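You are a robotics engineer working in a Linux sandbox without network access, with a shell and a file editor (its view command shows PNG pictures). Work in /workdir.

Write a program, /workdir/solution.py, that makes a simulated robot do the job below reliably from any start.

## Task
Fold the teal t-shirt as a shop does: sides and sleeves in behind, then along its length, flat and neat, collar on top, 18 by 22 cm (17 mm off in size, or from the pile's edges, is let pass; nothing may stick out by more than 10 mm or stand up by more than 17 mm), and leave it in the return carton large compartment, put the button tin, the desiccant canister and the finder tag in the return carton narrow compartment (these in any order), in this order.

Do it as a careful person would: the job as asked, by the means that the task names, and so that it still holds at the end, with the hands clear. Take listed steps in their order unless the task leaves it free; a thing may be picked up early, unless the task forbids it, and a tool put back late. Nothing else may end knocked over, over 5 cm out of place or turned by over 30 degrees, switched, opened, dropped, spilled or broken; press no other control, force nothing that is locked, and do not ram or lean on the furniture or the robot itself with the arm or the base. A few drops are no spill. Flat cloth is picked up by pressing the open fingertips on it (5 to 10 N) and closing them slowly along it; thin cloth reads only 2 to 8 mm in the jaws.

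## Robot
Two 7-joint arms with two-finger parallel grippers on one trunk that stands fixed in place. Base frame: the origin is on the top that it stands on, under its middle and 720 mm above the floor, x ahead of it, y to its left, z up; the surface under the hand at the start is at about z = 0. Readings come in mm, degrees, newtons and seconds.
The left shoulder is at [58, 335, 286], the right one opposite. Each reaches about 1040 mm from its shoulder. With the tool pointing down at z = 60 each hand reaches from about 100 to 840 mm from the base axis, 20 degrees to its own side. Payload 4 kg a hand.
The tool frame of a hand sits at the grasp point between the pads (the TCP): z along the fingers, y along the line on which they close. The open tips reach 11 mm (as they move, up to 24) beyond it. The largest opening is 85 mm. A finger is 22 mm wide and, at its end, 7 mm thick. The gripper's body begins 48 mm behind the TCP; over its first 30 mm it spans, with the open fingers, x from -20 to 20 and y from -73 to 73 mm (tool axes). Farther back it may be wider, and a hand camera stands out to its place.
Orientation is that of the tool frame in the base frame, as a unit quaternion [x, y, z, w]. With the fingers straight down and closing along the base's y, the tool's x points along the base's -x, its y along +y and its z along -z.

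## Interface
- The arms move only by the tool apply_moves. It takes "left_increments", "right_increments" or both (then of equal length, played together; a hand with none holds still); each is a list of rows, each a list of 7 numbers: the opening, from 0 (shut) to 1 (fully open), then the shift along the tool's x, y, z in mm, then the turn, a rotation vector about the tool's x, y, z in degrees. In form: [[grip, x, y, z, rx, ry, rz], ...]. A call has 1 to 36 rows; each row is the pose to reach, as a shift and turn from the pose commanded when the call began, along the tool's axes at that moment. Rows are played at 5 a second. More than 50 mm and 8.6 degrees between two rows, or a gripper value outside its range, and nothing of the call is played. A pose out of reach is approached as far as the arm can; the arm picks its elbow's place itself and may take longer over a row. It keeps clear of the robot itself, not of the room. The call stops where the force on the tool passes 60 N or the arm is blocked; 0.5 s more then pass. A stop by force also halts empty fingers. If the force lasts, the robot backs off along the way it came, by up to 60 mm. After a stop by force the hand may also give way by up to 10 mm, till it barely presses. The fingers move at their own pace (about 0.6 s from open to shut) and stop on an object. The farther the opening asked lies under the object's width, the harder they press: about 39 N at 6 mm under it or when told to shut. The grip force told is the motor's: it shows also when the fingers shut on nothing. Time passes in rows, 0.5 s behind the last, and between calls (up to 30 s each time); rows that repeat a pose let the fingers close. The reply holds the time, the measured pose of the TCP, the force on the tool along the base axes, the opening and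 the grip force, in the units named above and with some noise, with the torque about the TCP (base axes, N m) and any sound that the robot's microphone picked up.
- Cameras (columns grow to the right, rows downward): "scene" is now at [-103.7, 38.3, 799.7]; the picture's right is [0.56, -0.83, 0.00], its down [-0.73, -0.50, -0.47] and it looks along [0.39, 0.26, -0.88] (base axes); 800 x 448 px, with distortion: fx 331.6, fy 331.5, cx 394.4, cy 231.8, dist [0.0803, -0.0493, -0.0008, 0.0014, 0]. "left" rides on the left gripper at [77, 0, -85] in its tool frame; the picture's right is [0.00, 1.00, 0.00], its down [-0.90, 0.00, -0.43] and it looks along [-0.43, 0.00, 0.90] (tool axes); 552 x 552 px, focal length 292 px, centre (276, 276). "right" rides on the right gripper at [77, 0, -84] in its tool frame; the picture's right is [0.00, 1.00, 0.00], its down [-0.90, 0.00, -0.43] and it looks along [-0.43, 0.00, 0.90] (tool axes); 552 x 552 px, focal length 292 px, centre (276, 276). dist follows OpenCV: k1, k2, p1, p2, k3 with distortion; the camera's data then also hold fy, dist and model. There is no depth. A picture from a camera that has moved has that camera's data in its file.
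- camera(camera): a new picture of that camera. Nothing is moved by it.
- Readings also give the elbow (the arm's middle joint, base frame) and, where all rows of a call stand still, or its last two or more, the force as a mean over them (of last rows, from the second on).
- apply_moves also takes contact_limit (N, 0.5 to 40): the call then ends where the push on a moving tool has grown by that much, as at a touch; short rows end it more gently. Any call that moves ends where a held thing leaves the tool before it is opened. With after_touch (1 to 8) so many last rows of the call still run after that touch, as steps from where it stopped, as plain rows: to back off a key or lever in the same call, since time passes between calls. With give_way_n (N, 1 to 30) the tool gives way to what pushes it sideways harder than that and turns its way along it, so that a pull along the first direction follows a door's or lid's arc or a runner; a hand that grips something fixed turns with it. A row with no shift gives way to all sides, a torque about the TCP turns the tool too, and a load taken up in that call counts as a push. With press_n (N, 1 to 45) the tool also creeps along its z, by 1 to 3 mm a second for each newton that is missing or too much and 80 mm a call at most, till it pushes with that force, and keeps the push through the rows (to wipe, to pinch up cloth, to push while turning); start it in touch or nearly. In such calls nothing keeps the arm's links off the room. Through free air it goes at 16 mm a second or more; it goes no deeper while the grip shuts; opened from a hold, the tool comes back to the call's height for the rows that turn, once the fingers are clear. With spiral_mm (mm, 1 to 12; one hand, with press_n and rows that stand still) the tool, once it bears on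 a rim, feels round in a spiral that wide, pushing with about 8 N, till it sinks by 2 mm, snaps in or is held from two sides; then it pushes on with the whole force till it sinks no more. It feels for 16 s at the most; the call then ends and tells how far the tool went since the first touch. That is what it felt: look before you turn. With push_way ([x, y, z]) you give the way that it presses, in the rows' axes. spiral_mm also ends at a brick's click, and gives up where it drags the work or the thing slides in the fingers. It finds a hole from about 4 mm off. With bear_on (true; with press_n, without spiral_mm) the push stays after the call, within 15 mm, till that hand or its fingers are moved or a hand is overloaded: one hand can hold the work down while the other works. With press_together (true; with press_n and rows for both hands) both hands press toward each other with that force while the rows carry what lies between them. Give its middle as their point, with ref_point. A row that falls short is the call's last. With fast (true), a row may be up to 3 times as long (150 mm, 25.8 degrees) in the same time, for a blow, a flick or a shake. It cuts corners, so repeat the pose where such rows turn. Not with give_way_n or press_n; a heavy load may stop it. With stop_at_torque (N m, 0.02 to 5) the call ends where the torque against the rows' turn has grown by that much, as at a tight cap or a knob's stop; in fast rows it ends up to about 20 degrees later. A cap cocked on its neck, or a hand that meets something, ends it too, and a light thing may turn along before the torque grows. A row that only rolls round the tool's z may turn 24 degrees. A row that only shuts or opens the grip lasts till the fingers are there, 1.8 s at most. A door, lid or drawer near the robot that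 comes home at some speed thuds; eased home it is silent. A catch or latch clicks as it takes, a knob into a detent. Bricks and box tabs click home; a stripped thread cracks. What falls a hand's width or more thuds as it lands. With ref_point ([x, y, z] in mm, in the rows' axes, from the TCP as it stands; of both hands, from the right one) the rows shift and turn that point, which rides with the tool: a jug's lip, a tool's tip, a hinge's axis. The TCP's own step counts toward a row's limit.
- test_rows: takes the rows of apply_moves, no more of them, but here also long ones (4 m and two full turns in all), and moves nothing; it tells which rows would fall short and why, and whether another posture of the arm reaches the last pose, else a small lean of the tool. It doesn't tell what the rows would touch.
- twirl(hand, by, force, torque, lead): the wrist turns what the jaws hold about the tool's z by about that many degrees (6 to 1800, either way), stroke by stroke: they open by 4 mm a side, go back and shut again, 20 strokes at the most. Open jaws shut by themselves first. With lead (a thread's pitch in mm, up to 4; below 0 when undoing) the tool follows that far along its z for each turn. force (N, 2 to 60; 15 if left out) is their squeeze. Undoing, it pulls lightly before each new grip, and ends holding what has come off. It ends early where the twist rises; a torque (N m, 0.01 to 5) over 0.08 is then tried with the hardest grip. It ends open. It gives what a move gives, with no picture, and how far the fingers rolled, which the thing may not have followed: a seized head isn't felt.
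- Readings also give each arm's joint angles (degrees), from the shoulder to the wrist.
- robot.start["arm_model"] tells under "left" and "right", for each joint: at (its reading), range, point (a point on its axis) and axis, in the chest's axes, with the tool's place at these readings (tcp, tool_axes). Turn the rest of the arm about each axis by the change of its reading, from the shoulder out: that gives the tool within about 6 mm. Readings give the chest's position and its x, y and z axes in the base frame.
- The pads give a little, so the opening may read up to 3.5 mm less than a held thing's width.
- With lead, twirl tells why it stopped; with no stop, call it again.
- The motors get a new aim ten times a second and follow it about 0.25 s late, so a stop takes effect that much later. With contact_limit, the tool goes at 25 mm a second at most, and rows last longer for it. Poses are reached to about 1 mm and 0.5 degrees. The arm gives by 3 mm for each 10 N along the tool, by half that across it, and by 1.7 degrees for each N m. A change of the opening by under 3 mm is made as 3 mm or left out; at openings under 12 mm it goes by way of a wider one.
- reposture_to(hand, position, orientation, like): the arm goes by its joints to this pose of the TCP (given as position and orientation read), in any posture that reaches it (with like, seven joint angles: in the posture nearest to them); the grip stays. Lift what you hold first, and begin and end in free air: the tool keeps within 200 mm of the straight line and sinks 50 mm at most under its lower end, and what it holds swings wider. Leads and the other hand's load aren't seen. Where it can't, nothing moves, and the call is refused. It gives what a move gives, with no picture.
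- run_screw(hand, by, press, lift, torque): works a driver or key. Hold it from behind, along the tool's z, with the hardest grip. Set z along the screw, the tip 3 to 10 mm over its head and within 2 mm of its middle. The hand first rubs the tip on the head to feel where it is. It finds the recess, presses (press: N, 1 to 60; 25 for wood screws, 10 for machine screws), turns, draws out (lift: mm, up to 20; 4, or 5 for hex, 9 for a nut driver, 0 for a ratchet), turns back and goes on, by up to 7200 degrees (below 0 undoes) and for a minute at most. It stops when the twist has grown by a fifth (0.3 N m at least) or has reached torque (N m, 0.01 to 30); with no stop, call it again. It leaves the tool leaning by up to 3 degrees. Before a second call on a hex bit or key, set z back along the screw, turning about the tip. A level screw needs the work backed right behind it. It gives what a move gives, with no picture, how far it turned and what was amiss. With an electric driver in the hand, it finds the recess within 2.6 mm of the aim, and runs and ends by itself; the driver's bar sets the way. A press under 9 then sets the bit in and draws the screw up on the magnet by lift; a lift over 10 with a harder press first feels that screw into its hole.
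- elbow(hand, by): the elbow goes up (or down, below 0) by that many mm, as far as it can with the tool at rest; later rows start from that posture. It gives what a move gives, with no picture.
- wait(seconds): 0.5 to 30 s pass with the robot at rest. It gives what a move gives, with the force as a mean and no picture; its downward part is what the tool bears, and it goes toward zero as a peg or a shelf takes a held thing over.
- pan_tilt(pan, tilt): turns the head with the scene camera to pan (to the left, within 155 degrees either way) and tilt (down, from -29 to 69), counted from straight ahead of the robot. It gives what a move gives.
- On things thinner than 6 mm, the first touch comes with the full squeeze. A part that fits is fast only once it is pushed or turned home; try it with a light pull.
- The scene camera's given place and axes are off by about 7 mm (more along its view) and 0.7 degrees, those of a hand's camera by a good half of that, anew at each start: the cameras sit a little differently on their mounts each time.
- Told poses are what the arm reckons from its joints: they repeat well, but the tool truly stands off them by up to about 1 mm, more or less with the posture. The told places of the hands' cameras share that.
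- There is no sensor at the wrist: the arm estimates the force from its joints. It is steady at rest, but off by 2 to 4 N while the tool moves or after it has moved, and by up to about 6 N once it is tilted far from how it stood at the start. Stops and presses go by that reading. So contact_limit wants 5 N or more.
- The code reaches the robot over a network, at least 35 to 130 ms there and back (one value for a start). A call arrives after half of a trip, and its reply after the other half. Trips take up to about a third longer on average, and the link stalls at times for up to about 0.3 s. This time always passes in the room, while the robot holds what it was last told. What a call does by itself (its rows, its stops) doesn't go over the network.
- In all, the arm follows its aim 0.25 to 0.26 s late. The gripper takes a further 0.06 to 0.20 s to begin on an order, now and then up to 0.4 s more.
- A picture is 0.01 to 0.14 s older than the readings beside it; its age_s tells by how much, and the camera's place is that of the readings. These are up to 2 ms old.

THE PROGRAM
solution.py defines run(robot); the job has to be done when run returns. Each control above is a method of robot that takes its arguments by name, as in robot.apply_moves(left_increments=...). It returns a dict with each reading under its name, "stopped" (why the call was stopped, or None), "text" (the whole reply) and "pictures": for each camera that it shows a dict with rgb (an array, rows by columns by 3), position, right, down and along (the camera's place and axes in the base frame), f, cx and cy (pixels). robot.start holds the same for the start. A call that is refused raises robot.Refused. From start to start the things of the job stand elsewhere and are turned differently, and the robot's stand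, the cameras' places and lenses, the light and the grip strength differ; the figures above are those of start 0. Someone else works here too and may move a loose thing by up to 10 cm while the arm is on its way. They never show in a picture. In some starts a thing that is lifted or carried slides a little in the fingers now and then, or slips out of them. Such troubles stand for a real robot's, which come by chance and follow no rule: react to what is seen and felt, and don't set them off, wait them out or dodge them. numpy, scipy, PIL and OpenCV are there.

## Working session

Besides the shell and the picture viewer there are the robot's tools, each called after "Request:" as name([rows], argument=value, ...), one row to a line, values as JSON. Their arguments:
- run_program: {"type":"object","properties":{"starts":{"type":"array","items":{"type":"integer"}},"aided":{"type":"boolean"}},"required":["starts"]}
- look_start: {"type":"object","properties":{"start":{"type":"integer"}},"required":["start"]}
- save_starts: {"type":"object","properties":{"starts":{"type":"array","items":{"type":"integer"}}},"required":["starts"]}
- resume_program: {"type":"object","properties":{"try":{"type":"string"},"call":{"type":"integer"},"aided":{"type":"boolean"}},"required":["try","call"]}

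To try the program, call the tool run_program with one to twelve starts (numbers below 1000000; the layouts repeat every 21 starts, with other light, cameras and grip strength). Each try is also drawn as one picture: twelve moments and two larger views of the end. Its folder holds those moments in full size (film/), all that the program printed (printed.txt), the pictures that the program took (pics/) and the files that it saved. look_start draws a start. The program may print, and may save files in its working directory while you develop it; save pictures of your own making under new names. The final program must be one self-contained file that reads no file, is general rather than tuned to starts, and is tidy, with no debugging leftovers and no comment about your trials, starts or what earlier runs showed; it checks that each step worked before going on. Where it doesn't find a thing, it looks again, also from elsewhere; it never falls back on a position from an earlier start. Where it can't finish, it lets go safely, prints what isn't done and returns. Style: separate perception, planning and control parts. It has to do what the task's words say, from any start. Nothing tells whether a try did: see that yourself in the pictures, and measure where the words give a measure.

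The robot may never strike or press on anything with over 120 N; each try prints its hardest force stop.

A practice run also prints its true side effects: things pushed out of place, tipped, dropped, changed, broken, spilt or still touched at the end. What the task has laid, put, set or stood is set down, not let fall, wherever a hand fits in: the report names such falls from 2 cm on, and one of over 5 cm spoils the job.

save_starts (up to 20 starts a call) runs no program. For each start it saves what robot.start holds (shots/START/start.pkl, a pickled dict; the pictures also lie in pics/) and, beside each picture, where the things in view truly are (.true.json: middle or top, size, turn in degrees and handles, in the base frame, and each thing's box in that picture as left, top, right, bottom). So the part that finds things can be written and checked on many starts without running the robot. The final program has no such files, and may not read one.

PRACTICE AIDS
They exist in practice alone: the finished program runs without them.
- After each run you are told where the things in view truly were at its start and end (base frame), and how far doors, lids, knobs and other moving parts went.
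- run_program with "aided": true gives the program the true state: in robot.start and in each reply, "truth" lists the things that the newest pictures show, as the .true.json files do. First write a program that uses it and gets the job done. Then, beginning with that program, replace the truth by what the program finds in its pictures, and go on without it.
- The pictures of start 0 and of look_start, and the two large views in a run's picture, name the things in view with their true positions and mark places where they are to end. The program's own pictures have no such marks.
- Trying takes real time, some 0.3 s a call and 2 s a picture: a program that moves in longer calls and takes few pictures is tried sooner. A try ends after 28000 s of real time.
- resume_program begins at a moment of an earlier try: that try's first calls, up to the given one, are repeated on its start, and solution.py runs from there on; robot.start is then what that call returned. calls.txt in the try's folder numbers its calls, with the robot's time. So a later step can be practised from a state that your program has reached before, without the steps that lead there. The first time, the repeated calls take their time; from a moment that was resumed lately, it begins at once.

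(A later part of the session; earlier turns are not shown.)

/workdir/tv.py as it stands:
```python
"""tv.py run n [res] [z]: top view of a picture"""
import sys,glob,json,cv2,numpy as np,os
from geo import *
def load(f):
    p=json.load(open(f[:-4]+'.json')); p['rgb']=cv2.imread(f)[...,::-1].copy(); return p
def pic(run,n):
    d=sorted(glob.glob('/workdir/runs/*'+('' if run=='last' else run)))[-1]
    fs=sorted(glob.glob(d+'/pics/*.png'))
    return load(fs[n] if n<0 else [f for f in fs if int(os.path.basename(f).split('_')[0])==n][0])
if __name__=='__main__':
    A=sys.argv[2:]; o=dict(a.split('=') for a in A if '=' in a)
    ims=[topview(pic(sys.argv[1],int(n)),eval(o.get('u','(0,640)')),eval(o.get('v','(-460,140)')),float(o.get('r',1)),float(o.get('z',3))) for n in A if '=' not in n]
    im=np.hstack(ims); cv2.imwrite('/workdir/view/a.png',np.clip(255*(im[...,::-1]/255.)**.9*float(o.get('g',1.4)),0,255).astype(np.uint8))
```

```bash
cd /workdir; cat src/b_perception.py
```

```text
# ----------------------------------------------------------------------------------- perception

class Picture:
    """A camera's picture with the camera's place in the work frame.

    `error` is how far the camera sees things off at 500 mm, along its picture's right and down.
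    """

    def __init__(self, data, to_work, error=(0, 0)):
        self.rgb = cv2.GaussianBlur(data["rgb"].astype(np.float32), (0, 0), 0.6)
        self.axes = to_work.apply([data["right"], data["down"], data["along"]])
        self.position = to_work.apply(data["position"]) - np.dot(error, self.axes[:2]) / 2
        self.focal = np.array([data["f"], data.get("fy") or data["f"]])
        self.middle = np.array([data["cx"], data["cy"]]) + self.focal * error / 1000
        self.distortion = data.get("dist")

    def colours(self, points, height):
        """The colours seen at a grid of points (u, v) at that height; black where out of view."""
        rays = (np.dstack([points, np.full(points.shape[:2], height)]) - self.position) @ self.axes.T
        x, y = (rays[..., axis] / np.maximum(rays[..., 2], 1) for axis in (0, 1))
        square = x * x + y * y
        if self.distortion is not None:
            k1, k2, p1, p2, k3 = self.distortion
            radial = 1 + square * (k1 + square * (k2 + square * k3))
            x, y = (x * radial + 2 * p1 * x * y + p2 * (square + 2 * x * x),
                    y * radial + 2 * p2 * x * y + p1 * (square + 2 * y * y))
        pixels = np.where(square[..., None] < 2.5, np.dstack([x, y]) * self.focal + self.middle, -9)
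        return cv2.remap(self.rgb, pixels.astype(np.float32), None, cv2.INTER_LINEAR)


class TopView:
    """A picture as seen from straight above at one height, with a cell for each mm."""

    def __init__(self, picture, height, middle, size):
        self.corner = np.round(np.asarray(middle) - np.asarray(size) / 2)
        self.grid = np.dstack(np.meshgrid(np.arange(size[0]), np.arange(size[1]))) + self.corner
        self.red, self.green, self.blue = np.moveaxis(picture.colours(self.grid, height), -1, 0)
        self.seen = self.green > 0

    def mask(self, colour):
        red, green, blue = self.red, self.green, self.blue
        counter = np.median(green[self.seen]) if self.seen.any() else 255
        if colour == "teal":
            return ((green + blue) / 2 - red > (red + green + blue) / 15 + 4) & (green > 0.8 * blue)
        if colour == "red":
            return (red - green > 0.55 * counter) & (green - blue < 0.4 * (red - green))
        if colour == "white":
            return (blue > 1.7 * counter) & (red < 1.3 * blue)
        return (green - blue > 0.17 * (green + blue) + 2) & (red > 0.85 * green)

    def at(self, field, points):
        cells = np.moveaxis(np.asarray(points) - self.corner, -1, 0)[::-1]
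        return ndimage.map_coordinates(field, cells, order=1, mode="nearest")


def patches(mask, least):
    """The connected patches of a mask with at least that area, holes filled, largest first."""
    mask = cv2.morphologyEx(mask.astype(np.uint8), cv2.MORPH_OPEN, np.ones((3, 3), np.uint8))
    rims = cv2.findContours(mask, cv2.RETR_EXTERNAL, cv2.CHAIN_APPROX_NONE)[0]
    for rim in sorted(rims, key=cv2.contourArea, reverse=True):
        if cv2.contourArea(rim) >= least:
            yield cv2.drawContours(np.zeros_like(mask), [rim], 0, 1, cv2.FILLED) > 0, rim[:, 0]


class Outline:
    """One patch of a top view."""

    def __init__(self, view, mask, rim):
        self.view, self.mask = view, mask
        self.points, self.rim = view.grid[mask], rim + view.corner
        self.middle = self.points.mean(0)
        inside, outside = (cv2.distanceTransform(part.astype(np.uint8), cv2.DIST_L2, 5)
                           for part in (mask, ~mask))
        self.depths = inside - outside

    def depth(self, points):
        """How far the points lie inside the rim; below 0 outside."""
        return self.view.at(self.depths, points)

    def fit(self, edges, inner, angles=range(-180, 180, 6)):
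        """The frame that lays `edges` on the rim with `inner` covered, and the mean miss."""
        def misses(points):
            depth = self.depth(points)
            depth[..., len(edges):] = np.minimum(depth[..., len(edges):], 0)
            return depth

        def rough(angle):
            placed = turned(shape, angle)
            origins = self.rim[::7] - placed[0]
            cost = np.minimum(abs(misses(origins[:, None] + placed)), 30).sum(1)
            return cost.min(), *origins[cost.argmin()], angle

        shape = np.vstack([edges, inner])
        best = optimize.least_squares(lambda x: misses(Frame(x[:2], x[2]).world(shape)),
                                      min(map(rough, angles))[1:], loss="soft_l1", f_scale=3,
                                      x_scale=(1, 1, 0.3), diff_step=1e-3, max_nfev=30)
        return Frame(best.x[:2], wrapped(best.x[2])), abs(best.fun).sum() / len(edges)

    def box(self, about=0):
        """Frame and size of the smallest rectangle round the patch, its x nearest to `about`."""
        middle, _, angle = cv2.minAreaRect(self.rim.astype(np.float32))
        frame = Frame(middle, about + wrapped(angle - about, 90))
        return frame, np.ptp(frame.local(self.rim), axis=0) + 1


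def find_wall(picture, angles, distances):
    """Direction of the wall's foot and its distance to the right of the robot's middle."""
    def contrast(angle):
        feet = np.dstack(np.meshgrid(np.arange(-200, 900, 20), -distances))
        wall, counter = (picture.colours(turned(feet + (0, shift), angle), 0)[..., 1:].sum(-1)
                         for shift in (-gap, gap))
        step = np.clip(np.log((wall + 1) / (counter + 1)), -0.1, 0.8)
        return (step * (wall > 0) * (counter > 0)).sum(1)

    gap = 1.5 * (distances[1] - distances[0])
    scores = np.array([contrast(angle) for angle in angles])
    angle, distance = np.unravel_index(scores.argmax(), scores.shape)
    if scores.max() < 3:
        raise Setback("the wall behind the counter is not in view")
    return angles[angle], distances[distance]


def find_carton(picture, middle, size):
    """The carton's frame; its y points to the narrow compartment."""
    view = TopView(picture, CARTON_HEIGHT, middle, size)
    edges, inner = polyline(rectangle(CARTON_SIZE)), polyline(rectangle(CARTON_SIZE / 2), 50)
    fits = [Outline(view, *patch).fit(edges, inner, range(-90, 90, 5))
            for patch in patches(view.mask("orange"), 0.6 * CARTON_SIZE.prod())]
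    fits = [(miss, frame) for frame, miss in fits if miss < 25]
    if not fits:
        raise Setback("the return carton is not in view")
    frame = min(fits, key=lambda fit: fit[0])[1]
    across = np.dstack(np.meshgrid(np.arange(-80, 81, 8), DIVIDER + np.arange(-16, 17)))
    ridges = [abs(np.diff(view.at(view.green, frame.world(end * across)).mean(1), 2)).sum()
              for end in (1, -1)]
    return frame if ridges[0] > ridges[1] else Frame(frame.origin, wrapped(frame.angle + 180))


def find_thing(picture, thing, middle, size, carton, wall):
    """The frame of a small thing on the counter or in the carton, its x along the thing, or None."""
    view = TopView(picture, thing.height / 2, middle, size)
    colours = {colour: view.mask(colour) for colour in ("red", "orange", "white")}
    tint, in_carton = view.green / (view.red + 1), carton.gap(view.grid, CARTON_SIZE + 8) == 0
    cardboard = in_carton & colours["orange"]
    if cardboard.any():
        colours["orange"] &= ~in_carton | (tint < 0.87 * np.median(tint[cardboard]))
    for colour in ("red", "orange"):
        for patch, _ in patches(colours[colour], 300):
            colours["white"] &= ~patch
    colours["orange"] &= ~colours["red"] & (view.red > 1.85 * view.blue)
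    ground = (view.red > 1.08 * view.blue) | view.mask("teal")
    found = []
    for patch in patches(colours[thing.colour], 0.5 * thing.length * thing.width):
        outline = Outline(view, *patch)
        frame, extent = outline.box()
        excess = np.sort(extent) - (thing.width, thing.length)
        around = (outline.depths > -10) & (outline.depths < -4)
        on_counter = 0 < frame.origin[1] - wall < COUNTER_DEPTH and ground[around].mean() > 0.5
        if on_counter and excess.min() > -7 and excess.max() < 0.7 * thing.height + 5:
            angle = frame.angle + 90 * (extent[1] > extent[0])
            found.append((abs(excess).sum(), Frame(frame.origin, angle)))
    return min(found, key=lambda match: match[0])[1] if found else None


Flank = namedtuple("Flank", "side sleeve hem miss")


class Shirt(Outline):
    """The shirt as it shows from above."""

    def __init__(self, picture, height, middle, size):
        view = TopView(picture, height, middle, size)
        patch = next(patches(view.mask("teal"), 8000), None)
        if patch is None:
            raise Setback("the t-shirt is not in view")
        super().__init__(view, *patch)
        self.shows_print = (view.mask("orange") & self.mask).sum() > 120

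    def edge(self, frame, axis, sign, at, half=6):
        """How far the cloth reaches along a signed axis of the frame, in a band about `at`."""
        rim = frame.local(self.rim)
        band = rim[abs(rim[:, 1 - axis] - at) <= half, axis]
        if not len(band):
            raise Setback("the t-shirt's edge is not where it should be")
        return sign * (sign * band).max()

    def tip(self, scores):
        """The best scored point of the rim, and the heading from there into the cloth."""
        point = self.rim[np.argmax(scores)]
        return point, heading(self.points[length(self.points - point) < 45].mean(0) - point)

    def pointedness(self):
        """For each point of the rim, the share of bare counter round it."""
        return 1 - self.view.at(cv2.GaussianBlur(self.mask.astype(np.float32), (0, 0), 18), self.rim)

    def body(self):
        """Frame of the spread shirt, whatever its sleeves do, and the mean and worst miss."""
        half = np.vstack([polyline([HEM_CORNER, (ARMPIT[0], ARMPIT[1] + 25)]),
                          polyline([(6, 0), HEM_CORNER])[:-1], polyline([SHOULDER, COLLAR])])
        edges = np.vstack([half, half * (-1, 1)])
        inner = polyline([(-130, -300), (130, -300)], 40)
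        frame, miss = self.fit(edges, inner)
        return frame, miss, abs(self.depth(frame.world(edges))).max()

    def flank(self, side):
        """A sleeve that lies flat and the hem corner below it, each with the shirt's frame; or None."""
        mirror = np.array([side, 1])
        edges = mirror * np.vstack([polyline([CUFF, CUFF_FOOT, np.subtract(CUFF_FOOT, (22, 0))], 6),
                                    polyline([CUFF, SHOULDER])[1:]])
        inner = mirror * polyline([(150, -140), (140, -240), (200, -310), (100, -370)], 40)
        sleeve, miss = self.fit(edges, inner, range(-72, 73, 4))
        rim = sleeve.local(self.rim) * mirror
        corner = rim[np.argmax(rim @ (0.5, 1) - 999 * (rim[:, 0] < 90))]
        if miss > 3.5 or abs(self.depth(sleeve.world(edges))).max() > 13 or abs(corner[1] + 30) > 55:
            return None
        corner, armpit = sleeve.world(mirror * [corner, ARMPIT])
        angle = heading(corner - armpit) - 90
        return Flank(side, sleeve, Frame(corner - turned(mirror * HEM_CORNER, angle), wrapped(angle)), miss)

    def is_spread(self):
        """Whether the body lies flat and both sleeves lie far enough out to be folded in."""
        frame, miss, worst = self.body()
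        sleeves = [side * self.edge(frame, 0, side, -310, 25) for side in (1, -1)] if miss < 4.5 else [0]
        return worst < 15 and min(sleeves) > 174

    def raggedness(self, frame):
        """How far the cloth sticks out beyond the straight run of its four edges, at the most."""
        rim, worst = frame.local(self.rim), 0
        for axis, sign in ((0, 1), (0, -1), (1, 1), (1, -1)):
            span = 0.8 * abs(rim[:, 1 - axis]).max()
            run = [sign * self.edge(frame, axis, sign, at) for at in np.linspace(-span, span, 15)]
            worst = max(worst, (sign * rim[:, axis]).max() - np.median(run))
        return worst
```

```bash
cd /workdir; cat src/c_planning.py src/d_control.py
```

```text
# ------------------------------------------------------------------------------------- planning
# A pose is the array (u, v, z, turn, lean u, lean v, grip): the point between the fingertips, the
# heading of the hand's camera side, the fingers' lean from straight down, and the opening (0 to 1).

JAW = 85.0
LAY_SHORT = 35.0  # the shirt is laid this much nearer to the wall, then drawn out by its hem
CAMERA_FROM_TIPS = np.array([77.0, 0.0, -110.0])


def pose(place, z, turn, grip=0.0, lean=(0, 0)):
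    return np.array([*place, z, turn, *lean, grip], float)


def changed(base, rise=0, grip=None):
    return pose(base[:2], base[2] + rise, base[3], base[6] if grip is None else grip, base[4:6])


def orientation(turn, lean):
    lean = np.radians(lean)
    tilt = np.stack([lean[..., 1], -lean[..., 0], 0 * lean[..., 0]], -1)
    return Rotation.from_rotvec(tilt) * Rotation.from_euler("xz", [180, turn], degrees=True)


def tip_reach(grip):
    """How far the fingertips reach beyond the tool's centre point."""
    return np.interp(grip, [0.25, 0.5, 0.75, 1.0], [24.7, 22.6, 18.8, 12.3])


def view_pose(place, height, turn):
    """The pose that has the hand's camera above a place, looking nearly straight down."""
    lean = 10 * unit(turn)
    tips = np.array([*place, height]) - orientation(turn, lean).apply(CAMERA_FROM_TIPS)
    return pose(tips[:2], tips[2], turn, 0, lean)


def in_rows(start, waypoints, step):
    """Cuts the ways of the hands, played together, into rows that the robot accepts."""
    rows = []
    for end in waypoints:
        change = end - start
        travel = length(change[:, :3]) + 0.45 * length(change[:, 4:6]) + 27 * abs(change[:, 6])
        count = max(travel.max() / step, length(change[:, 3:6]).max() / 8, 1)
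        rows.extend(np.linspace(start, end, int(np.ceil(count - 1e-6)) + 1)[1:])
        start = end
    return rows


class Reach:
    """Leans a hand just enough to keep its arm within its limits and clear of the room."""

    LEANS = np.array([(u, v) for u in range(-75, 76, 3) for v in range(-75, 76, 3)], float)
    HULL = np.array([(x, y, -72) for x in (-20, 20) for y in (-70, 70)]
                    + [(x, y, -134) for x in (-42, 42) for y in (-62, 62)]
                    + [(98, y, -109) for y in (-20, 20)]
                    + [(x, y, -194) for x in (-45, 85) for y in (-48, 48)], float)

    def __init__(self, start, to_work, wall):
        self.wall, self.shoulders = wall, {}
        for hand in SIDE:
            model = start["arm_model"][hand]
            shoulder, elbow, wrist = np.array(model["point"])[1::2]
            self.shoulders[hand] = to_work.apply(shoulder + start["chest position"])
            self.links = length([elbow - shoulder, wrist - elbow, model["tcp"] - wrist]) + (0, 0, 24)

    def bearing(self, hand, place):
        return heading(np.asarray(place[:2]) - self.shoulders[hand][:2])

    def turn_for(self, hand, place, axis, liked):
        """The turn along an axis, either way, that the wrist allows and that is nearest `liked`."""
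        bearing = self.bearing(hand, place)
        turns = [axis + 180 * k for k in range(-3, 4) if abs(axis + 180 * k - bearing) < 150]
        return min(turns, key=lambda turn: abs(turn - liked))

    def strain(self, hand, tips, turn, leans):
        """By how much the arm would break its limits, for each of the leans."""
        upper, fore, palm = self.links
        axes = orientation(turn, leans).as_matrix()
        fingers, shoulder = axes[..., 2], self.shoulders[hand]
        wrist = tips - palm * fingers
        span, radius = length(wrist - shoulder), length((wrist - shoulder)[:, :2])
        outward = (wrist - shoulder)[:, :2] / radius[:, None]
        rise = (np.arctan2(wrist[:, 2] - shoulder[2], radius)
                + np.arccos(np.clip((upper ** 2 + span ** 2 - fore ** 2) / (2 * upper * span), -1, 1)))
        elbow = shoulder + upper * np.c_[np.cos(rise)[:, None] * outward, np.sin(rise)]
        forearm = (wrist - elbow) / length(wrist - elbow)[:, None]
        bend = np.degrees(np.arccos(np.clip((forearm * fingers).sum(1), -1, 1)))
        hull = tips + np.einsum("nij,kj->kni", axes, self.HULL)
        faults = [272 - span, span - 712, 150 - radius, 3 * (bend - 108), 85 - wrist[:, 2],
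                  self.wall + 95 - wrist[:, 1], self.wall + 100 - elbow[:, 1],
                  shoulder[0] - 100 - elbow[:, 0] if hand == RIGHT else 0 * span,
                  100 - length(wrist[:, :2]), 80 - length((elbow + wrist)[:, :2] / 2),
                  *(self.wall + 12 - hull[..., 1]), *(12 - hull[..., 2]), *(62 - length(hull[..., :2])),
                  *np.minimum(350 - hull[..., 2], 65 - length(hull[..., :2] - self.shoulders[LEFT][:2]))]
        if hand == RIGHT and tips[1] < self.wall + 218:
            # With a straight wrist the elbow can swing out, and here the wall is next to it.
            slant = [np.degrees(np.arctan2((way[:, :2] * outward).sum(1), -way[:, 2]))
                     for way in (forearm, fingers)]
            faults.append(3 * (18 - slant[0] + slant[1]))
        return np.clip(faults, 0, None).sum(0)

    def settled(self, hand, wanted, slack=0, level=False):
        """The wanted pose, with the nearest lean at which the arm can take it.

        With `level`, a lean that keeps both fingertips at one height is preferred.
        """
        if self.strain(hand, wanted[:3], wanted[3], wanted[None, 4:6])[0] <= slack:
            return wanted
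        cost = (5 * self.strain(hand, wanted[:3], wanted[3], self.LEANS) + length(self.LEANS - wanted[4:6])
                + 4 * level * abs(self.LEANS @ unit(wanted[3] + 90)))
        return pose(wanted[:2], wanted[2], wanted[3], wanted[6], self.LEANS[cost.argmin()])

    def rows(self, poses, ways, step):
        """Rows (row, hand, pose) that lead from the present poses along the ways."""
        def settled(steps, slack):
            return [np.array([self.settled(hand, each, slack) for hand, each in zip(ways, both)])
                    for both in steps]

        start = np.array([poses[hand] for hand in ways])
        rows = in_rows(start, settled(zip(*ways.values()), 3), step)
        return in_rows(start, settled(rows, 15), step + 1)


Pinch = namedtuple("Pinch", "spot turn grip inward lean strokes", defaults=(None, (0, 0), 4))


def plan_pinch(reach, hand, pinch):
    """The poses of fingers that stand on the cloth and close on a spot, from open to shut.

    With `inward`, the heading from the cloth's edge into it, the inner finger stays on the spot
    while the outer one sweeps the edge up against it.
    """
    def touching(opening):
        x, y, _ = orientation(pinch.turn, lean).as_matrix().T
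        pad = 0 if pinch.inward is None else np.sign(y[:2] @ unit(pinch.inward))
        half = opening * JAW / 2
        outer_raised = np.clip(-pad * half * y[2], 0, 2)
        return pose(pinch.spot - pad * half * y[:2], 11 * abs(x[2]) + half * abs(y[2]) - outer_raised,
                    pinch.turn, opening, lean)

    lean = pinch.lean
    for opening in (0, pinch.grip):
        lean = reach.settled(hand, touching(opening), level=True)[4:6]
    return [touching(opening) for opening in np.linspace(pinch.grip, 0, pinch.strokes + 1)]


def side_pinch(shirt, frame, side, y, turn, depth=18):
    """A pinch of the shirt's side edge, at that distance from the hem."""
    spot = frame.world((shirt.edge(frame, 0, side, y, 9) - side * depth, y))
    return Pinch(spot, turn, 0.44, frame.angle + 90 + 90 * side)


def choose_tip(shirt, reach, carton, avoid):
    """The tip that stands out best, handy for the right arm and away from the places to avoid."""
    scores = (length(shirt.rim - shirt.middle) + 250 * shirt.pointedness()
              - 0.3 * length(shirt.rim - reach.shoulders[RIGHT][:2])
              - 600 * (carton.gap(shirt.rim, CARTON_SIZE) < 50))
    for place in avoid:
        scores -= 300 * (length(shirt.rim - place) < 100)
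    return shirt.tip(scores)


def plan_side_lay(mat, turns, way):
    """Lays a shirt that hangs by a hem corner and a cuff across the mat, along u (way: 1 or -1).

    The hem's hand waits till the far hem corner has landed, the cuff's hand draws the far sleeve out.
    """
    def at(hand, along, y, z, lean=0):
        u, v = mat.world((way * along, y - LAY_SHORT))
        return pose((max(u, 100) if hand == LEFT else u, v), z, turns[hand], lean=(-way * lean, 0))

    hem = [(-180, 451), (-180, 411), (-180, 386), (-180, 291), (-55, 186), (100, 44), (138, 12, 10)]
    cuff = [(-270, 535), (-270, 495), (-190, 470), (-110, 375), (-20, 270), (110, 128), (222, 12, 10)]
    return {LEFT: [at(LEFT, along, -18, *rest) for along, *rest in hem],
            RIGHT: [at(RIGHT, along, -340, *rest) for along, *rest in cuff]}


def plan_fold(frame, start, end, turn, rise, landing, lean, final_lean):
    """An arc that turns the cloth over, from one point of the frame to another."""
    start, end, lean, final_lean = (np.asarray(x, float) for x in (start, end, lean, final_lean))
    radius = length(end - start) / 2
    return [pose(frame.world(start + (end - start) * (1 - np.cos(np.pi * part)) / 2),
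                 rise * radius * np.sin(np.pi * part) + landing * part + 2, turn + frame.angle,
                 lean=turned(lean + (final_lean - lean) * part, frame.angle))
            for part in (0.12, 0.27, 0.42, 0.57, 0.72, 0.87, 1)]


def plan_pile_way(frame, points):
    """The way of two hands that hold the pile side by side, by (y, z) in a frame."""
    return {hand: [pose(frame.world((side * 56, y)), z, frame.angle,
                        lean=turned((2 - 10 * side, 0), frame.angle)) for y, z in points]
            for hand, side in SIDE.items()}


def plan_pats(frame, size):
    """Presses the folded end and the middle of the pile flat with both fingertips."""
    way = []
    for x, y in [(46, -0.42), (-46, -0.42), (-46, -0.26), (46, -0.26), (46, -0.05), (-46, -0.05),
                 (-46, 0.15), (46, 0.15)]:
        down = pose(frame.world((x, y * size[1])), CARTON_FLOOR + 8, frame.angle - 90, 0.5)
        way += [changed(down, 42), down, down, changed(down, 38)]
    return way


def plan_grasp(reach, thing, frame, obstacles):
    """The left hand's pose round a small thing, with the most room for its fingers."""
    round_thing = thing.length == thing.width
    options = []
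    for across in range(0, 180, 15) if round_thing else (0, 90):
        width = thing.length if across == 0 else thing.width
        turn = reach.turn_for(LEFT, frame.origin, frame.angle + across + 90, -45)
        for play in (22, 16, 10):
            grip = (width + play) / JAW
            grasp = reach.settled(LEFT, pose(frame.origin, 0.3 * thing.height + 2, turn, grip))
            room = Frame(frame.origin, turn).gap(obstacles, (22, width + play + 22)).min()
            cost = (6 * max(0, 7 - room) - play + 3 * abs(grasp[4:6] @ unit(turn + 90))
                    + abs(turn + 45) / 60 + 22 * (across != 0 and not round_thing))
            options.append((cost, grasp))
    return min(options, key=lambda option: option[0])[1]


def plan_setting(reach, thing, frame, grasp, carton):
    """The pose that stands a grasped thing upright in its slot of the narrow compartment."""
    along = frame.angle if thing.length > thing.width else grasp[3] + 90
    slot = carton.world((thing.slot, NARROW_MIDDLE))
    turn = reach.turn_for(LEFT, slot, grasp[3] + carton.angle - along, grasp[3])
    lean = turned(grasp[4:6], turn - grasp[3])
    return pose(slot + 0.25 * lean, grasp[2] + CARTON_FLOOR, turn, 0, lean)


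# -------------------------------------------------------------------------------------- control

class Arms:
    """Moves the hands through poses of the work frame and takes pictures."""

    def __init__(self, robot, to_work, reach):
        self.robot, self.to_work, self.reach = robot, to_work, reach
        self.reply, self.camera_error, self.poses = robot.start, np.zeros(2), {}
        for hand, side in SIDE.items():
            bearing = reach.bearing(hand, to_work.apply(self.reply[hand + "_position"]))
            self.poses[hand] = self.measured(hand, bearing - side * self.reply[hand + "_joint angles"][6],
                                             min(self.width(hand) / JAW, 1))

    def width(self, hand):
        return self.reply[hand + "_width"]

    def measured(self, hand, near_turn, grip):
        rotation = self.to_work * Rotation.from_quat(self.reply[hand + "_orientation"])
        fingers = rotation.apply([0, 0, 1])
        lean = unit(heading(fingers)) * np.degrees(np.arccos(np.clip(-fingers[2], -1, 1)))
        turn = (orientation(0, lean).inv() * rotation).as_rotvec(degrees=True)[2]
        tips = self.to_work.apply(self.reply[hand + "_position"]) + tip_reach(grip) * fingers
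        return pose(tips[:2], tips[2], near_turn + wrapped(-turn - near_turn), grip, lean)

    def increments(self, hand, rows):
        def tool(each):
            rotation = orientation(each[3], each[4:6])
            return each[:3] - rotation.apply([0, 0, tip_reach(each[6])]), rotation

        origin, rotation = tool(self.poses[hand])
        back = rotation.inv()
        return [np.r_[np.clip(row[6], 0, 1), back.apply(place - origin),
                      (back * turn).as_rotvec(degrees=True)].tolist()
                for row, (place, turn) in zip(rows, map(tool, rows))]

    def move(self, step=45, contact_limit=None, **ways):
        """Leads the hands along their ways; tells whether a touch ended the move."""
        rows = np.array(self.reach.rows(self.poses, ways, step))
        options = {"contact_limit": contact_limit} if contact_limit else {}
        for first in range(0, len(rows), 36):
            part = dict(zip(ways, rows[first:first + 36].swapaxes(0, 1)))
            self.reply = self.robot.apply_moves(
                **{hand + "_increments": self.increments(hand, part[hand]) for hand in ways}, **options)
            stopped = self.reply["stopped"]
            for hand in ways:
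                aim = part[hand][-1]
                now = self.measured(hand, aim[3], aim[6])
                short = length(now[:3] - aim[:3]) > 12 or length(now[3:6] - aim[3:6]) > 4
                self.poses[hand] = now if stopped or short else aim
            if stopped and not contact_limit:
                raise Setback(stopped)
            if stopped:
                return True
        for hand in ways:
            if self.to_work.apply(self.reply[hand + "_elbow"])[1] < self.reach.wall + 105:
                self.reply = self.robot.elbow(hand=hand, by=30)
        return False

    def unwind(self, hand):
        """Brings the elbow back over the line from shoulder to hand, if the arm has wound itself up."""
        joints, now = self.reply[hand + "_joint angles"], self.poses[hand]
        if abs(joints[2]) < 50:
            return
        bearing = self.reach.bearing(hand, now)
        swing = heading(self.to_work.inv().apply([*unit(bearing), 0]))
        like = [-SIDE[hand] * swing, 10, 0, joints[3], 0, joints[5], SIDE[hand] * (bearing - now[3])]
        try:
            self.reply = self.robot.reposture_to(hand=hand, position=list(self.reply[hand + "_position"]),
                                                 orientation=list(self.reply[hand + "_orientation"]),
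                                                 like=[float(angle) for angle in like])
        except self.robot.Refused as refusal:
            print(f"the {hand} arm keeps its posture:", refusal)

    def holds_cloth(self, hand):
        return self.poses[hand][6] == 0 and self.width(hand) > 0.4

    def check_hold(self, *hands):
        for hand in hands:
            if not self.holds_cloth(hand):
                raise Setback(f"the {hand} hand has no hold of the t-shirt")

    def approach(self, **ways):
        """Moves the hands, and checks that they have got there."""
        self.move(**ways)
        for hand, way in ways.items():
            if length(self.poses[hand][:3] - way[-1][:3]) > 10:
                raise Setback(f"the {hand} hand does not reach its place")

    def pinch(self, plans, clearance):
        """Brings the open fingers down from that height, and closes them."""
        self.approach(**{hand: [changed(self.poses[hand], max(0, clearance - 10 - self.poses[hand][2])),
                                changed(plan[0], clearance)] for hand, plan in plans.items()})
        self.move(**{hand: [changed(plan[0], rise) for rise in (clearance / 2, 9, 0)]
                     for hand, plan in plans.items()})
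        self.move(**{hand: plan[1:] for hand, plan in plans.items()})

    def draw(self, step=42, **ways):
        """Moves the hands with the cloth, and checks that they still have it."""
        holding = [hand for hand in ways if self.holds_cloth(hand)]
        self.move(step, **ways)
        self.check_hold(*holding)

    def release(self, *hands, grip=0.4):
        self.move(**{hand: [changed(self.poses[hand], rise, opening) for rise, opening
                            in ((1, grip / 2), (3, grip), (5, grip), (95, grip))] for hand in hands})

    def picture(self, camera):
        data = self.robot.camera(camera=camera)["pictures"][camera]
        return Picture(data, self.to_work, self.camera_error * (camera == LEFT))

    def aim_head(self, direction, tilt):
        pan = heading(self.to_work.inv().apply([*unit(direction), 0]))
        self.reply = self.robot.pan_tilt(pan=pan, tilt=tilt)
```

```bash
cd /workdir; cat src/e_job.py src/z_dev.py
```

```text
# ------------------------------------------------------------------------------------------ job

ROUNDS, SPREADING_STEPS = 4, 14


class Site:
    """The robot at its counter: the wall, the carton, and the mat where the shirt is folded."""

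    def __init__(self, robot):
        angle, distance = self.locate_wall(robot)
        to_work = Rotation.from_euler("z", -angle, degrees=True)
        self.reach = Reach(robot.start, to_work, -distance)
        self.arms = Arms(robot, to_work, self.reach)
        self.carton = self.locate_carton()
        self.calibrate()
        near_side = self.carton.world(rectangle(CARTON_SIZE))[:, 0].min()
        self.mat = Frame((min(305, near_side - 203), self.reach.wall + 496), 0)

    @staticmethod
    def locate_wall(robot):
        reply = robot.start
        for pan in (20, -20, 60, None):
            try:
                return find_wall(Picture(reply["pictures"]["scene"], Rotation.identity()),
                                 np.arange(-90, 90, 0.5), np.arange(250.0, 750, 6))
            except Setback:
                if pan is None:
                    raise
                robot.pan_tilt(pan=pan, tilt=55)
                reply = robot.camera(camera="scene")

    def from_head(self, find):
        """What `find` makes of the head camera's picture, turning the head till it is found."""
        for direction, tilt in ((-20, 58), (15, 55), (-50, 60), (-20, 68)):
            self.arms.aim_head(direction, tilt)
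            try:
                return find(self.arms.picture("scene"))
            except Setback as setback:
                missing = setback
        raise missing

    def locate_carton(self):
        return self.from_head(lambda picture: find_carton(picture, (500, self.reach.wall + 380), (1100, 760)))

    def rest(self):
        return pose((60, self.reach.wall + 118), 200, 30, self.arms.poses[RIGHT][6])

    def look(self, place, height, turn=-90):
        """The left camera's picture from above a place, with the right hand out of the way."""
        self.arms.move(48, left=[view_pose(place, height, turn)], right=[self.rest()])
        for hand in SIDE:
            self.arms.unwind(hand)
        return self.arms.picture(LEFT)

    def calibrate(self):
        """Sees the carton from two opposite sides: half the difference is the camera's error."""
        place = self.carton.origin
        pictures = [self.look(place, 500, turn) for turn in (90, -90)]
        first, second = (find_carton(picture, place, (440, 540)) for picture in pictures)
        error = (second.origin - first.origin) / 2
        if length(error) < 15:
            self.arms.camera_error = pictures[1].axes[:2, :2] @ error * 500 / (500 - CARTON_HEIGHT)
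            self.carton = Frame(second.origin - error, second.angle)
        else:
            self.carton = second
        picture = self.look((300, self.reach.wall + 220), 520)
        self.reach.wall = -find_wall(picture, np.arange(-3, 3.1, 0.5),
                                     np.arange(-40, 40, 2) - self.reach.wall)[1]

    def see_carton(self):
        """Finds the carton anew from above, and returns that picture."""
        try:
            picture = self.look(self.carton.origin, 480)
            self.carton = find_carton(picture, self.carton.origin, (520, 620))
        except Setback:
            place = self.locate_carton().origin
            picture = self.look(place, 500)
            self.carton = find_carton(picture, place, (520, 620))
        return picture

    def large_compartment(self):
        """The large compartment's frame, its y away from the wall."""
        return Frame(self.carton.world((0, LARGE_MIDDLE)), wrapped(self.carton.angle, 180))

    def narrow_compartment(self):
        return Frame(self.carton.world((0, NARROW_MIDDLE)), self.carton.angle)


class ShirtWork:
    """Spreads the shirt face down with its collar to the wall, folds it and lays it in the carton."""

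    def __init__(self, site):
        self.site, self.arms, self.reach, self.mat = site, site.arms, site.reach, site.mat
        self.last_holds = []

    def do(self):
        for _ in range(ROUNDS):
            try:
                shirt = self.spread()
                frame = shirt.body()[0]
                for side in (1, -1):
                    shirt = self.fold_side(shirt, frame, side)
                self.carry(self.fold_length(shirt, frame))
                return self.flatten()
            except Setback as setback:
                print("t-shirt:", setback)
                self.put_down()
        raise Setback("the t-shirt did not come out right")

    def survey(self, y=-210, height=580, level=3):
        """The shirt as the left camera sees it from above the mat."""
        picture = self.site.look(self.mat.world((0, y)), height)
        return Shirt(picture, level, self.mat.world((150, -150)), (1100, 760))

    def aside(self, turn=0):
        return pose(self.mat.world((330, 70)), 360, turn)

    def pinch(self, **pinches):
        """Takes hold of the cloth; a hand that misses tries again, deeper and wider."""
        hands = list(pinches)
        for clearance in (120, 45, 45):
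            plans = {hand: plan_pinch(self.reach, hand, pinch) for hand, pinch in pinches.items()}
            for wide, *_ in plans.values():
                fingers = Frame(wide[:2], wide[3]).world(rectangle((22, wide[6] * JAW + 14)))
                if self.site.carton.gap(fingers, CARTON_SIZE).min() < 10:
                    raise Setback("the fingers would come too near to the carton")
            self.arms.pinch(plans, clearance)
            pinches = {hand: pinch._replace(grip=pinch.grip + 0.15, spot=pinch.spot + (
                           0 if pinch.inward is None else 8 * unit(pinch.inward)))
                       for hand, pinch in pinches.items() if not self.arms.holds_cloth(hand)}
            if not pinches:
                break
        self.arms.check_hold(*hands)

    def put_down(self):
        """Takes empty hands out of the way, lowers what the others hold onto the mat, and lets go."""
        arms, poses = self.arms, self.arms.poses
        holding = [hand for hand in SIDE if arms.holds_cloth(hand)]
        for hand in set(SIDE) - set(holding):
            arms.release(hand)
            arms.move(**{hand: [self.aside() if hand == LEFT else self.site.rest()]})
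        high = [hand for hand in holding if poses[hand][2] > 130]
        if high:
            arms.move(**{hand: [pose(self.mat.world((SIDE[hand] * 90, -180)), max(poses[hand][2], 300), 0),
                                pose(self.mat.world((SIDE[hand] * 110, -280)), 40, 0)] for hand in high})
        if holding:
            arms.release(*holding)

    def spread(self):
        """Works on the shirt as its state allows, till it lies flat on the mat."""
        side_lays, drawn = 0, False
        for _ in range(SPREADING_STEPS):
            shirt = self.survey()
            frame, miss, _ = shirt.body()
            flanks = [flank for flank in map(shirt.flank, (1, -1)) if flank]
            near_mat = abs(frame.angle) < 12 and length(frame.origin - self.mat.origin) < 70
            laid = near_mat and miss < 12 and not shirt.shows_print
            if laid and drawn and shirt.is_spread():
                return shirt
            try:
                if laid and not drawn:
                    drawn = True
                    self.draw_hem(shirt, frame)
                elif flanks and side_lays < 3:
                    side_lays, drawn = side_lays + 1, False
                    self.lay_by_side(shirt, min(flanks, key=lambda flank: flank.miss))
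                else:
                    side_lays, drawn = 0, False
                    self.pull_out(shirt)
            except Setback as setback:
                print("t-shirt:", setback)
                self.put_down()
        raise Setback("the t-shirt would not lie flat")

    def pull_out(self, shirt):
        """Hangs the shirt by a tip, takes the tip farthest from it too, and lays it out by both."""
        arms, mat = self.arms, self.mat
        tip, inward = choose_tip(shirt, self.reach, self.site.carton, self.last_holds)
        spot, self.last_holds = tip + 24 * unit(inward), [tip]
        turn = self.reach.turn_for(RIGHT, spot, inward, 20)
        arms.move(left=[self.aside()])
        self.pinch(right=Pinch(spot, turn, 0.6))
        top, end = mat.world((195 + 0.75 * (mat.origin[0] - 305), -100)), np.array([80, mat.origin[1] - 360])
        final = -60 if abs(wrapped(turn - inward)) < 90 else 120
        low = 560 - length(top - end)
        arms.draw(right=[pose(spot + (0, -20), 180, turn), pose(top - (40, 20), 400, final)]
                  + 3 * [pose(top, 560, final)])
        arms.draw(right=[pose((top + end) / 2, (560 + low) / 2, final), pose(end, low, final)],
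                  left=[self.aside(-45), pose(mat.world((270, 10)), 380, -90)])

        arms.move(48, left=[view_pose(top + (-90, -60), 480, -90)])
        rope = Shirt(arms.picture(LEFT), 3, top + (-150, -100), (700, 600))
        tip, inward = rope.tip(length(rope.rim - end))
        spot = tip + 19 * unit(inward)
        turn = self.reach.turn_for(LEFT, spot, inward + 90, -45)
        span = min(0.95 * (length(spot - end) + 0.75 * low), 430)
        self.pinch(left=Pinch(spot, turn, 0.44, inward))

        left = mat.world((152, -65))
        right, hang = left - span * unit(18), np.array([left[0] + 80, self.reach.wall + 85])
        arms.draw(left=[pose(tip + (0, -30), 180, turn)] + 3 * [pose(hang, 350, turn)],
                  right=[pose(end + (15, 0), 220, final)] + 3 * [pose(hang + (-span, 15), 350, final)])
        arms.draw(left=[pose(left + (40, -170), 180, turn), pose(left, 11, turn)],
                  right=[pose(right + (35, -90), 180, final), pose(right, 20, final)])
        arms.release(LEFT, RIGHT, grip=0.4)
        self.last_holds = [left, right]

    def lay_by_side(self, shirt, flank):
        """Hangs the shirt by a hem corner and the cuff above it, and lays it down on its print."""
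        side, sleeve, hem, _ = flank
        limit = self.reach.bearing(RIGHT, sleeve.world((side * CUFF[0], CUFF[1]))) + 150
        self.pinch(left=side_pinch(shirt, hem, side, -18, hem.angle - 90),
                   right=side_pinch(shirt, sleeve, side, -334, min(sleeve.angle + 90, limit)))
        turns, now = {LEFT: -90, RIGHT: 90}, dict(self.arms.poses)
        inward = side * unit(hem.angle)
        self.arms.draw(**{hand: [pose(now[hand][:2] - (z - 370) * inward, z - 280, now[hand][3])]
                          + 3 * [pose(self.mat.world((120, y - LAY_SHORT)), z, turns[hand])]
                          for hand, y, z in ((LEFT, -18, 451), (RIGHT, -340, 535))})
        hanging = Shirt(self.arms.picture("scene"), 300, self.mat.world((150, -200)), (700, 700))
        self.arms.draw(36, **plan_side_lay(self.mat, turns, -1 if hanging.shows_print else 1))
        self.last_holds = []
        self.arms.release(LEFT, RIGHT)

    def draw_hem(self, shirt, frame):
        """Takes both hem corners, pulls the hem taut and draws the shirt smooth onto the mat."""
        rim, pinches, ways = frame.local(shirt.rim), {}, {}
        for hand, side in SIDE.items():
            y = rim[np.argmax(rim @ (side, 1)), 1] - 18
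            pinches[hand] = side_pinch(shirt, frame, side, y, frame.angle - 90)
            ways[hand] = [pose(self.mat.world((side * 144, -18 - LAY_SHORT)), 22, -90),
                          pose(self.mat.world((side * 146, -20)), 18, -90),
                          pose(self.mat.world((side * 146, -16)), 7, -90)]
        self.pinch(**pinches)
        self.arms.draw(16, **ways)
        self.arms.release(LEFT, RIGHT, grip=0.35)

    def fold_side(self, shirt, frame, side):
        """Turns one side with its sleeve onto the back."""
        line = side * PILE_SIZE[0] / 2
        pinches, arcs = {}, {}
        for hand, y, turn in ((LEFT, -16, -90), (RIGHT, -318, 90)):
            pinches[hand] = side_pinch(shirt, frame, side, y, turn + frame.angle, 20)
            x = frame.local(pinches[hand].spot)[0]
            arcs[hand] = plan_fold(frame, (x, y), (2 * line - x, y), turn, 0.75, 8, (0, 0), (25 * side, 0))
        self.pinch(**pinches)
        self.arms.draw(30, **arcs)
        self.arms.release(LEFT, RIGHT, grip=0.35)
        shirt = self.survey(level=6)
        miss = max(abs(shirt.edge(frame, 0, side, y, 40) - line) for y in (-40, -130, -220, -310))
        if miss > 15:
            raise Setback(f"a side fold is {miss:.0f} mm off its line")
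        return shirt

    def fold_length(self, strip, frame):
        """Turns the hem over onto the collar."""
        middle = np.mean([strip.edge(frame, 0, side, y) for side in (1, -1) for y in (-60, -200, -340)])
        pinches, arcs = {}, {}
        for hand, side in SIDE.items():
            x, lean = middle + side * 62, (-15 * side, 0)
            start, end = (x, strip.edge(frame, 1, 1, x) - 24), (x, strip.edge(frame, 1, -1, x, 4) + 36)
            pinches[hand] = Pinch(frame.world(start), frame.angle, 0.5, frame.angle - 90,
                                  turned(lean, frame.angle))
            arcs[hand] = plan_fold(frame, start, end, 0, 0.8, 22, lean, lean)
        self.pinch(**pinches)
        self.arms.draw(35, **arcs)
        self.arms.release(LEFT, RIGHT)
        pile = self.survey(-310, 450, 12)
        self.check_pile(pile)
        return pile

    @staticmethod
    def check_pile(pile):
        frame, size = pile.box()
        ragged = pile.raggedness(frame)
        print(f"t-shirt: pile of {size[0]:.0f} by {size[1]:.0f} mm, {ragged:.0f} mm sticks out")
        if abs(size - PILE_SIZE).max() > 25 or ragged > 18:
            raise Setback("the pile is not neat")

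    def carry(self, pile):
        """Takes the pile by its folded end and lays it in the carton, turning the collar up."""
        self.site.see_carton()
        box = pile.box()[0]
        end = Frame(box.world((0, np.mean([pile.edge(box, 1, 1, x) for x in (-56, 56)]))), box.angle)
        self.arms.move(48, left=[pose(end.world((100, 0)), 210, 0)], right=[pose(end.world((-100, 0)), 180, 0)])
        self.pinch(**{hand: Pinch(way[0][:2], end.angle, 0.55, end.angle - 90, way[0][4:6], 6)
                      for hand, way in plan_pile_way(end, [(-20, 0)]).items()})
        self.arms.draw(35, **plan_pile_way(end, [(-45, 70), (-110, 170), (-120, 280)]))
        goal = self.site.large_compartment()
        self.arms.draw(40, **plan_pile_way(goal, 3 * [(97, 280)]))
        self.arms.draw(30, **plan_pile_way(goal, [(97, 222), (22, 150), (-63, 50), (-88, 14)]))
        self.arms.release(LEFT, RIGHT)

    def flatten(self):
        """Pats the pile flat in the carton, and checks it."""
        goal = self.site.large_compartment()
        frame, size = Shirt(self.site.look(goal.origin, 420), 20, goal.origin, (500, 500)).box()
        self.arms.move(48, left=plan_pats(frame, size) + [pose(frame.origin, 120, frame.angle - 90, 0.5)])
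        pile = Shirt(self.site.look(goal.origin, 420), 20, goal.origin, (500, 500))
        self.check_pile(pile)
        if (abs(goal.local(pile.rim)) > LARGE_SIZE / 2 + 3).any():
            raise Setback("the pile does not lie within the compartment")


class ThingWork:
    """Puts one small thing in the narrow compartment with the left hand."""

    def __init__(self, site, thing):
        self.site, self.arms, self.reach, self.thing = site, site.arms, site.reach, thing

    def do(self):
        for attempt in range(ROUNDS + 2):
            frame, others = self.search()
            if self.site.narrow_compartment().gap(frame.origin, NARROW_SIZE - 14) == 0:
                return
            if attempt > ROUNDS:
                raise Setback(f"the {self.thing.name} could not be put in")
            try:
                self.put_in(*self.pick_up(frame, others))
            except Setback as setback:
                print(self.thing.name + ":", setback)
                self.let_go()

    def find(self, picture, thing, place, size):
        return find_thing(picture, thing, place, size, self.site.carton, self.reach.wall)

    def search(self):
        """The thing's frame and the outlines of the things near it."""
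        picture = self.site.see_carton()
        frame = self.find(picture, self.thing, self.site.narrow_compartment().origin, (300, 300))
        if frame and self.site.carton.gap(frame.origin, CARTON_SIZE) == 0:
            return frame, []
        for offset in ((-70, 150), (90, 170), (-220, 60), (-350, -150), (0, -250)):
            place = self.site.carton.world(offset)
            picture = self.site.look(place, 470, self.reach.turn_for(LEFT, place, 90, -90))
            frames = {each: self.find(picture, each, place, (700, 500)) for each in THINGS}
            if frames[self.thing]:
                return frames[self.thing], [frame.world(polyline(rectangle((each.length, each.width)), 5))
                                            for each, frame in frames.items() if frame and each != self.thing]
        raise Setback(f"the {self.thing.name} is not in view")

    def pick_up(self, frame, others):
        arms, thing = self.arms, self.thing
        obstacles = np.vstack(others + [self.site.carton.world(polyline(rectangle(CARTON_SIZE), 5))])
        for _ in range(4):
            grasp = plan_grasp(self.reach, thing, frame, obstacles)
            arms.approach(left=[changed(arms.poses[LEFT], 0, grasp[6]), changed(grasp, 70)])
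            seen = self.find(arms.picture(LEFT), thing, frame.origin, (300, 300))
            if seen is None:
                raise Setback("it is no longer where it was")
            moved, frame = length(seen.origin - frame.origin), seen
            if moved < 8:
                break
        grasp[:2] = frame.origin
        arms.approach(left=[changed(grasp, 40)])
        if arms.move(contact_limit=10, left=[grasp]):
            raise Setback("a finger met something")
        arms.move(left=3 * [changed(grasp, 0, 0)])
        self.check_hold()
        arms.move(30, left=[changed(grasp, CARTON_HEIGHT + 12, 0)])
        self.check_hold()
        return frame, grasp

    def check_hold(self):
        if self.arms.width(LEFT) < self.thing.width - 6:
            raise Setback("it is not in the fingers")

    def put_in(self, frame, grasp):
        """Sets the thing down in its slot or, if it does not go down there, back where it stood."""
        setting = plan_setting(self.reach, self.thing, frame, grasp, self.site.carton)
        for place in (setting, grasp):
            height = grasp[2] + CARTON_HEIGHT + 12
            self.arms.move(30, left=[changed(each, height - each[2], 0) for each in (self.arms.poses[LEFT], place)])
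            self.check_hold()
            self.arms.move(contact_limit=7, left=[changed(place, -2, 0)])
            if self.arms.poses[LEFT][2] < place[2] + 12:
                break
        self.let_go()

    def let_go(self):
        grip = min((self.arms.width(LEFT) + 11) / JAW, 1)
        self.arms.move(left=[changed(self.arms.poses[LEFT], rise, grip) for rise in (0, 0, 0, 20, 90)])


def run(robot):
    undone = ["teal t-shirt"] + [thing.name for thing in THINGS]
    try:
        site = Site(robot)
        ShirtWork(site).do()
        undone.remove("teal t-shirt")
        for thing in THINGS:
            ThingWork(site, thing).do()
            undone.remove(thing.name)
        site.see_carton()
    except (Setback, robot.Refused) as reason:
        print("stopped:", reason)
    print("not done: " + ", ".join(undone) if undone else "done")


# ---- development logging
import time as _time, inspect as _inspect, traceback as _tb
_W = Rotation.from_euler('z', -45, degrees=True)
def log(*a):
    with open('log.txt', 'a') as f: _print(' '.join(map(str, a)).replace(', ', ','), file=f)
_print = print
def print(*a): log('PRINT', *a); _print(*a)
class _Proxy:
    def __init__(s, r): s.r = r; s.start = r.start; s.Refused = r.Refused; s.n = 0; s.t0 = _time.time(); s.truth(r.start, 'start')
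    def truth(s, r, tag):
        o = []
        for t in r.get('truth', []):
            i = lambda x: np.round(_W.apply(x)).astype(int).tolist()
            if 'shirt' in t['name']: o += ['k', i(t['own_corners']), 'neck', i(t['neck']), 'top', t['top_z'], 'open', t['lies_open']]
            elif 'centre' in t and getattr(s, 'things', 0): o += [t['name'][:3], i(t['centre']), t.get('tilt')]
        log('    ', tag, *o)
    def __getattr__(s, name):
        def call(**kw):
            st = [f.function for f in _inspect.stack(0)[1:9] if f.function not in ('move', 'run', '_run', 'do', 'call', '<lambda>', '<dictcomp>', '<listcomp>', 'picture', 'from_head', 'approach')]
            st = [x for i, x in enumerate(st) if x not in st[:i]][:2]
            s.things = any(x in ('search', 'pick_up', 'put_in') for x in st)
            r = getattr(s.r, name)(**kw); s.n += 1
            if name == 'camera': s.truth(r, f"[{s.n}] {kw['camera']}"); return r
            def f(h):
                R = _W * Rotation.from_quat(r[h + '_orientation']); z = R.apply([0, 0, 1]); p = _W.apply(r[h + '_position']) + z * tip_reach(r[h + '_width'] / 85)
                return f"{h[0].upper()}{np.round(p).astype(int).tolist()} t{heading(R.apply([1,0,0])):.0f} l{np.round(unit(heading(z))*np.degrees(np.arccos(min(1,-z[2])))).astype(int).tolist()} w{r[h+'_width']} F{np.round(r[h+'_ft_force']).astype(int).tolist()}"
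            n = len(kw.get('left_increments', kw.get('right_increments', [])))
            log(f"[{s.n} {_time.time()-s.t0:.0f} t={r['time']}] {'<'.join(st)} {name if name!='apply_moves' else n} {f('left')} | {f('right')} {(r['stopped'] or '')[:90]}")
            with open('joints.txt', 'a') as g: _print(s.n, st[0], *[f"{h[0].upper()} q{np.round(r[h+'_joint angles']).astype(int).tolist()} e{np.round(_W.apply(r[h+'_elbow'])).astype(int).tolist()}".replace(' ', '') for h in SIDE], file=g)
            for l in r['text'].split('\n'):
                if ':' not in l[:28] and 'allow a turn' not in l and not l.startswith('stopped'): log('   NOTE', l[:170])
            return r
        return call
_run = run
def run(robot):
    robot = _Proxy(robot)
    try: (globals().get('dev') or _run)(robot)
    except Exception: log(_tb.format_exc()); raise
```

```bash
cd /workdir; ls runs | tail -30; cat seq.py; cat cu.py; ls runs/027_start13; nproc; free -g
```

```text
025_start3
025_start4
025_start5
025_start6
025_start7
025_start8
026_start0
026_start1
026_start14
026_start15
026_start17
026_start18
026_start19
026_start2
026_start20
026_start3
026_start4
026_start7
027_start0
027_start10
027_start11
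027_start12
027_start13
027_start16
027_start2
027_start5
027_start6
027_start7
027_start8
027_start9
"""seq.py batch [only=..] [r=res] [n=max]: the surveys of each run in a row, labelled with the step that followed"""
import sys,glob,re,os,cv2,numpy as np
from geo import *
from tv import load
o=dict(a.split('=') for a in sys.argv[2:] if '=' in a); res=float(o.get('r',3.2)); rows=[]
def pics(d):
    """(call number, file) of the pictures, in order"""
    fs=[f for f in sorted(glob.glob(d+'/pics/*.png'),key=lambda f:int(os.path.basename(f).split('_')[0])) if not os.path.basename(f).startswith('000')]
    L=open(d+'/log.txt').read().split('\n'); ix=[i for i,l in enumerate(L) if re.match(r'\s+\[\d+\] (left|scene|right)',l)]
    return L,list(zip(ix,fs))
if __name__=='__main__':
  for d in sorted(glob.glob(f'runs/{sys.argv[1]}_*'),key=lambda d:int(d.split('start')[-1])):
    s=d.split('start')[-1]
    if 'only' in o and s not in o['only'].split(','): continue
    L,P=pics(d); T=[]
    for i,f in P:
        pv=' '.join(l for l in L[max(i-4,0):i] if l.startswith('['))
        pv=pv[pv.rfind('look<'):]
        if 'survey' not in pv and 'flatten' not in pv: continue
        nx=' '.join(L[i+1:i+6]); m=re.search(r'lay_by_\w+|draw_hem|pull_out|fold_\w+|see_carton|carry|flatten',nx)
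        ur=eval(o.get('u','(0,620)')) if 'flatten' not in pv else tuple(np.array(eval(o.get('u','(0,620)')))+300)
        im=topview(load(f),ur,eval(o.get('v','(-460,120)')),res,3,grid=False)[...,::-1].astype(float); im=np.clip(im*110/np.median(im[im>0]),0,255).astype(np.uint8).copy()
        cv2.putText(im,f"{s}:{L[i].split()[0]}{m.group(0).replace('lay_by_','') if m else ''}",(3,12),0,.42,(0,255,255)); T.append(im)
    rows.append(T[int(o.get('a',0)):int(o.get('n',9))])
  n=max(map(len,rows)); z=0*rows[0][0]; rows=[np.hstack(r+[z]*(n-len(r))) for r in rows]; k=int(o.get('k',1))
  while len(rows)%k: rows.append(0*rows[0])
  cv2.imwrite('view/a.png',np.vstack([np.hstack(rows[i:i+k]) for i in range(0,len(rows),k)]))
"""cu.py batch/start:call ... [r= u= v= k= z=]: close-ups with true corners"""
import sys,re,cv2,numpy as np
from geo import *
from tv import load
from seq import pics
o=dict(a.split('=') for a in sys.argv[1:] if '=' in a); res=float(o.get('r',1.3)); ur=eval(o.get('u','(30,590)')); vr=eval(o.get('v','(-430,90)')); T=[]
for a in [a for a in sys.argv[1:] if '=' not in a]:
    b,s,ns=re.match(r'(\d+)/(\d+):(.*)',a).groups(); L,P=pics(f'runs/{b}_start{s}')
    for n in ns.split(','):
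        i,f=[(i,f) for i,f in P if L[i].split()[0]==f'[{n}]'][0]
        im=topview(load(f),ur,vr,res,float(o.get('z',3)),grid=False)[...,::-1].astype(float); im=np.clip(im*115/np.median(im[im>0]),0,255).astype(np.uint8).copy()
        for u in range(int(np.ceil(ur[0]/50))*50,ur[1],50):
            for v in range(int(np.ceil(vr[0]/50))*50,vr[1],50):
                if u%100==0 and v%100==0: cv2.drawMarker(im,(int((u-ur[0])/res),int((vr[1]-v)/res)),(0,255,255),0,5)
        m=re.search(r'k (\S+)',L[i])
        if m:
            for j,k in enumerate(eval(m.group(1))): cv2.circle(im,(int((k[0]-ur[0])/res),int((vr[1]-k[1])/res)),3,(0,0,255) if j<2 else (255,255,255),1)
        cv2.putText(im,f"{s}:{n} "+(re.search(r'top \S+',L[i])[0] if m else ''),(3,14),0,.5,(0,255,255)); T.append(im)
k=int(o.get('k',4))
while len(T)%k: T.append(0*T[0])
cv2.imwrite('view/a.png',np.vstack([np.hstack(T[i:i+k]) for i in range(0,len(T),k)]))
calls.txt
film
film.png
joints.txt
log.txt
pics
printed.txt
solution.py
2
               total        used        free      shared  buff/cache   available
Mem:               3           0           3           0           0           3
Swap:              0           0           0
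```

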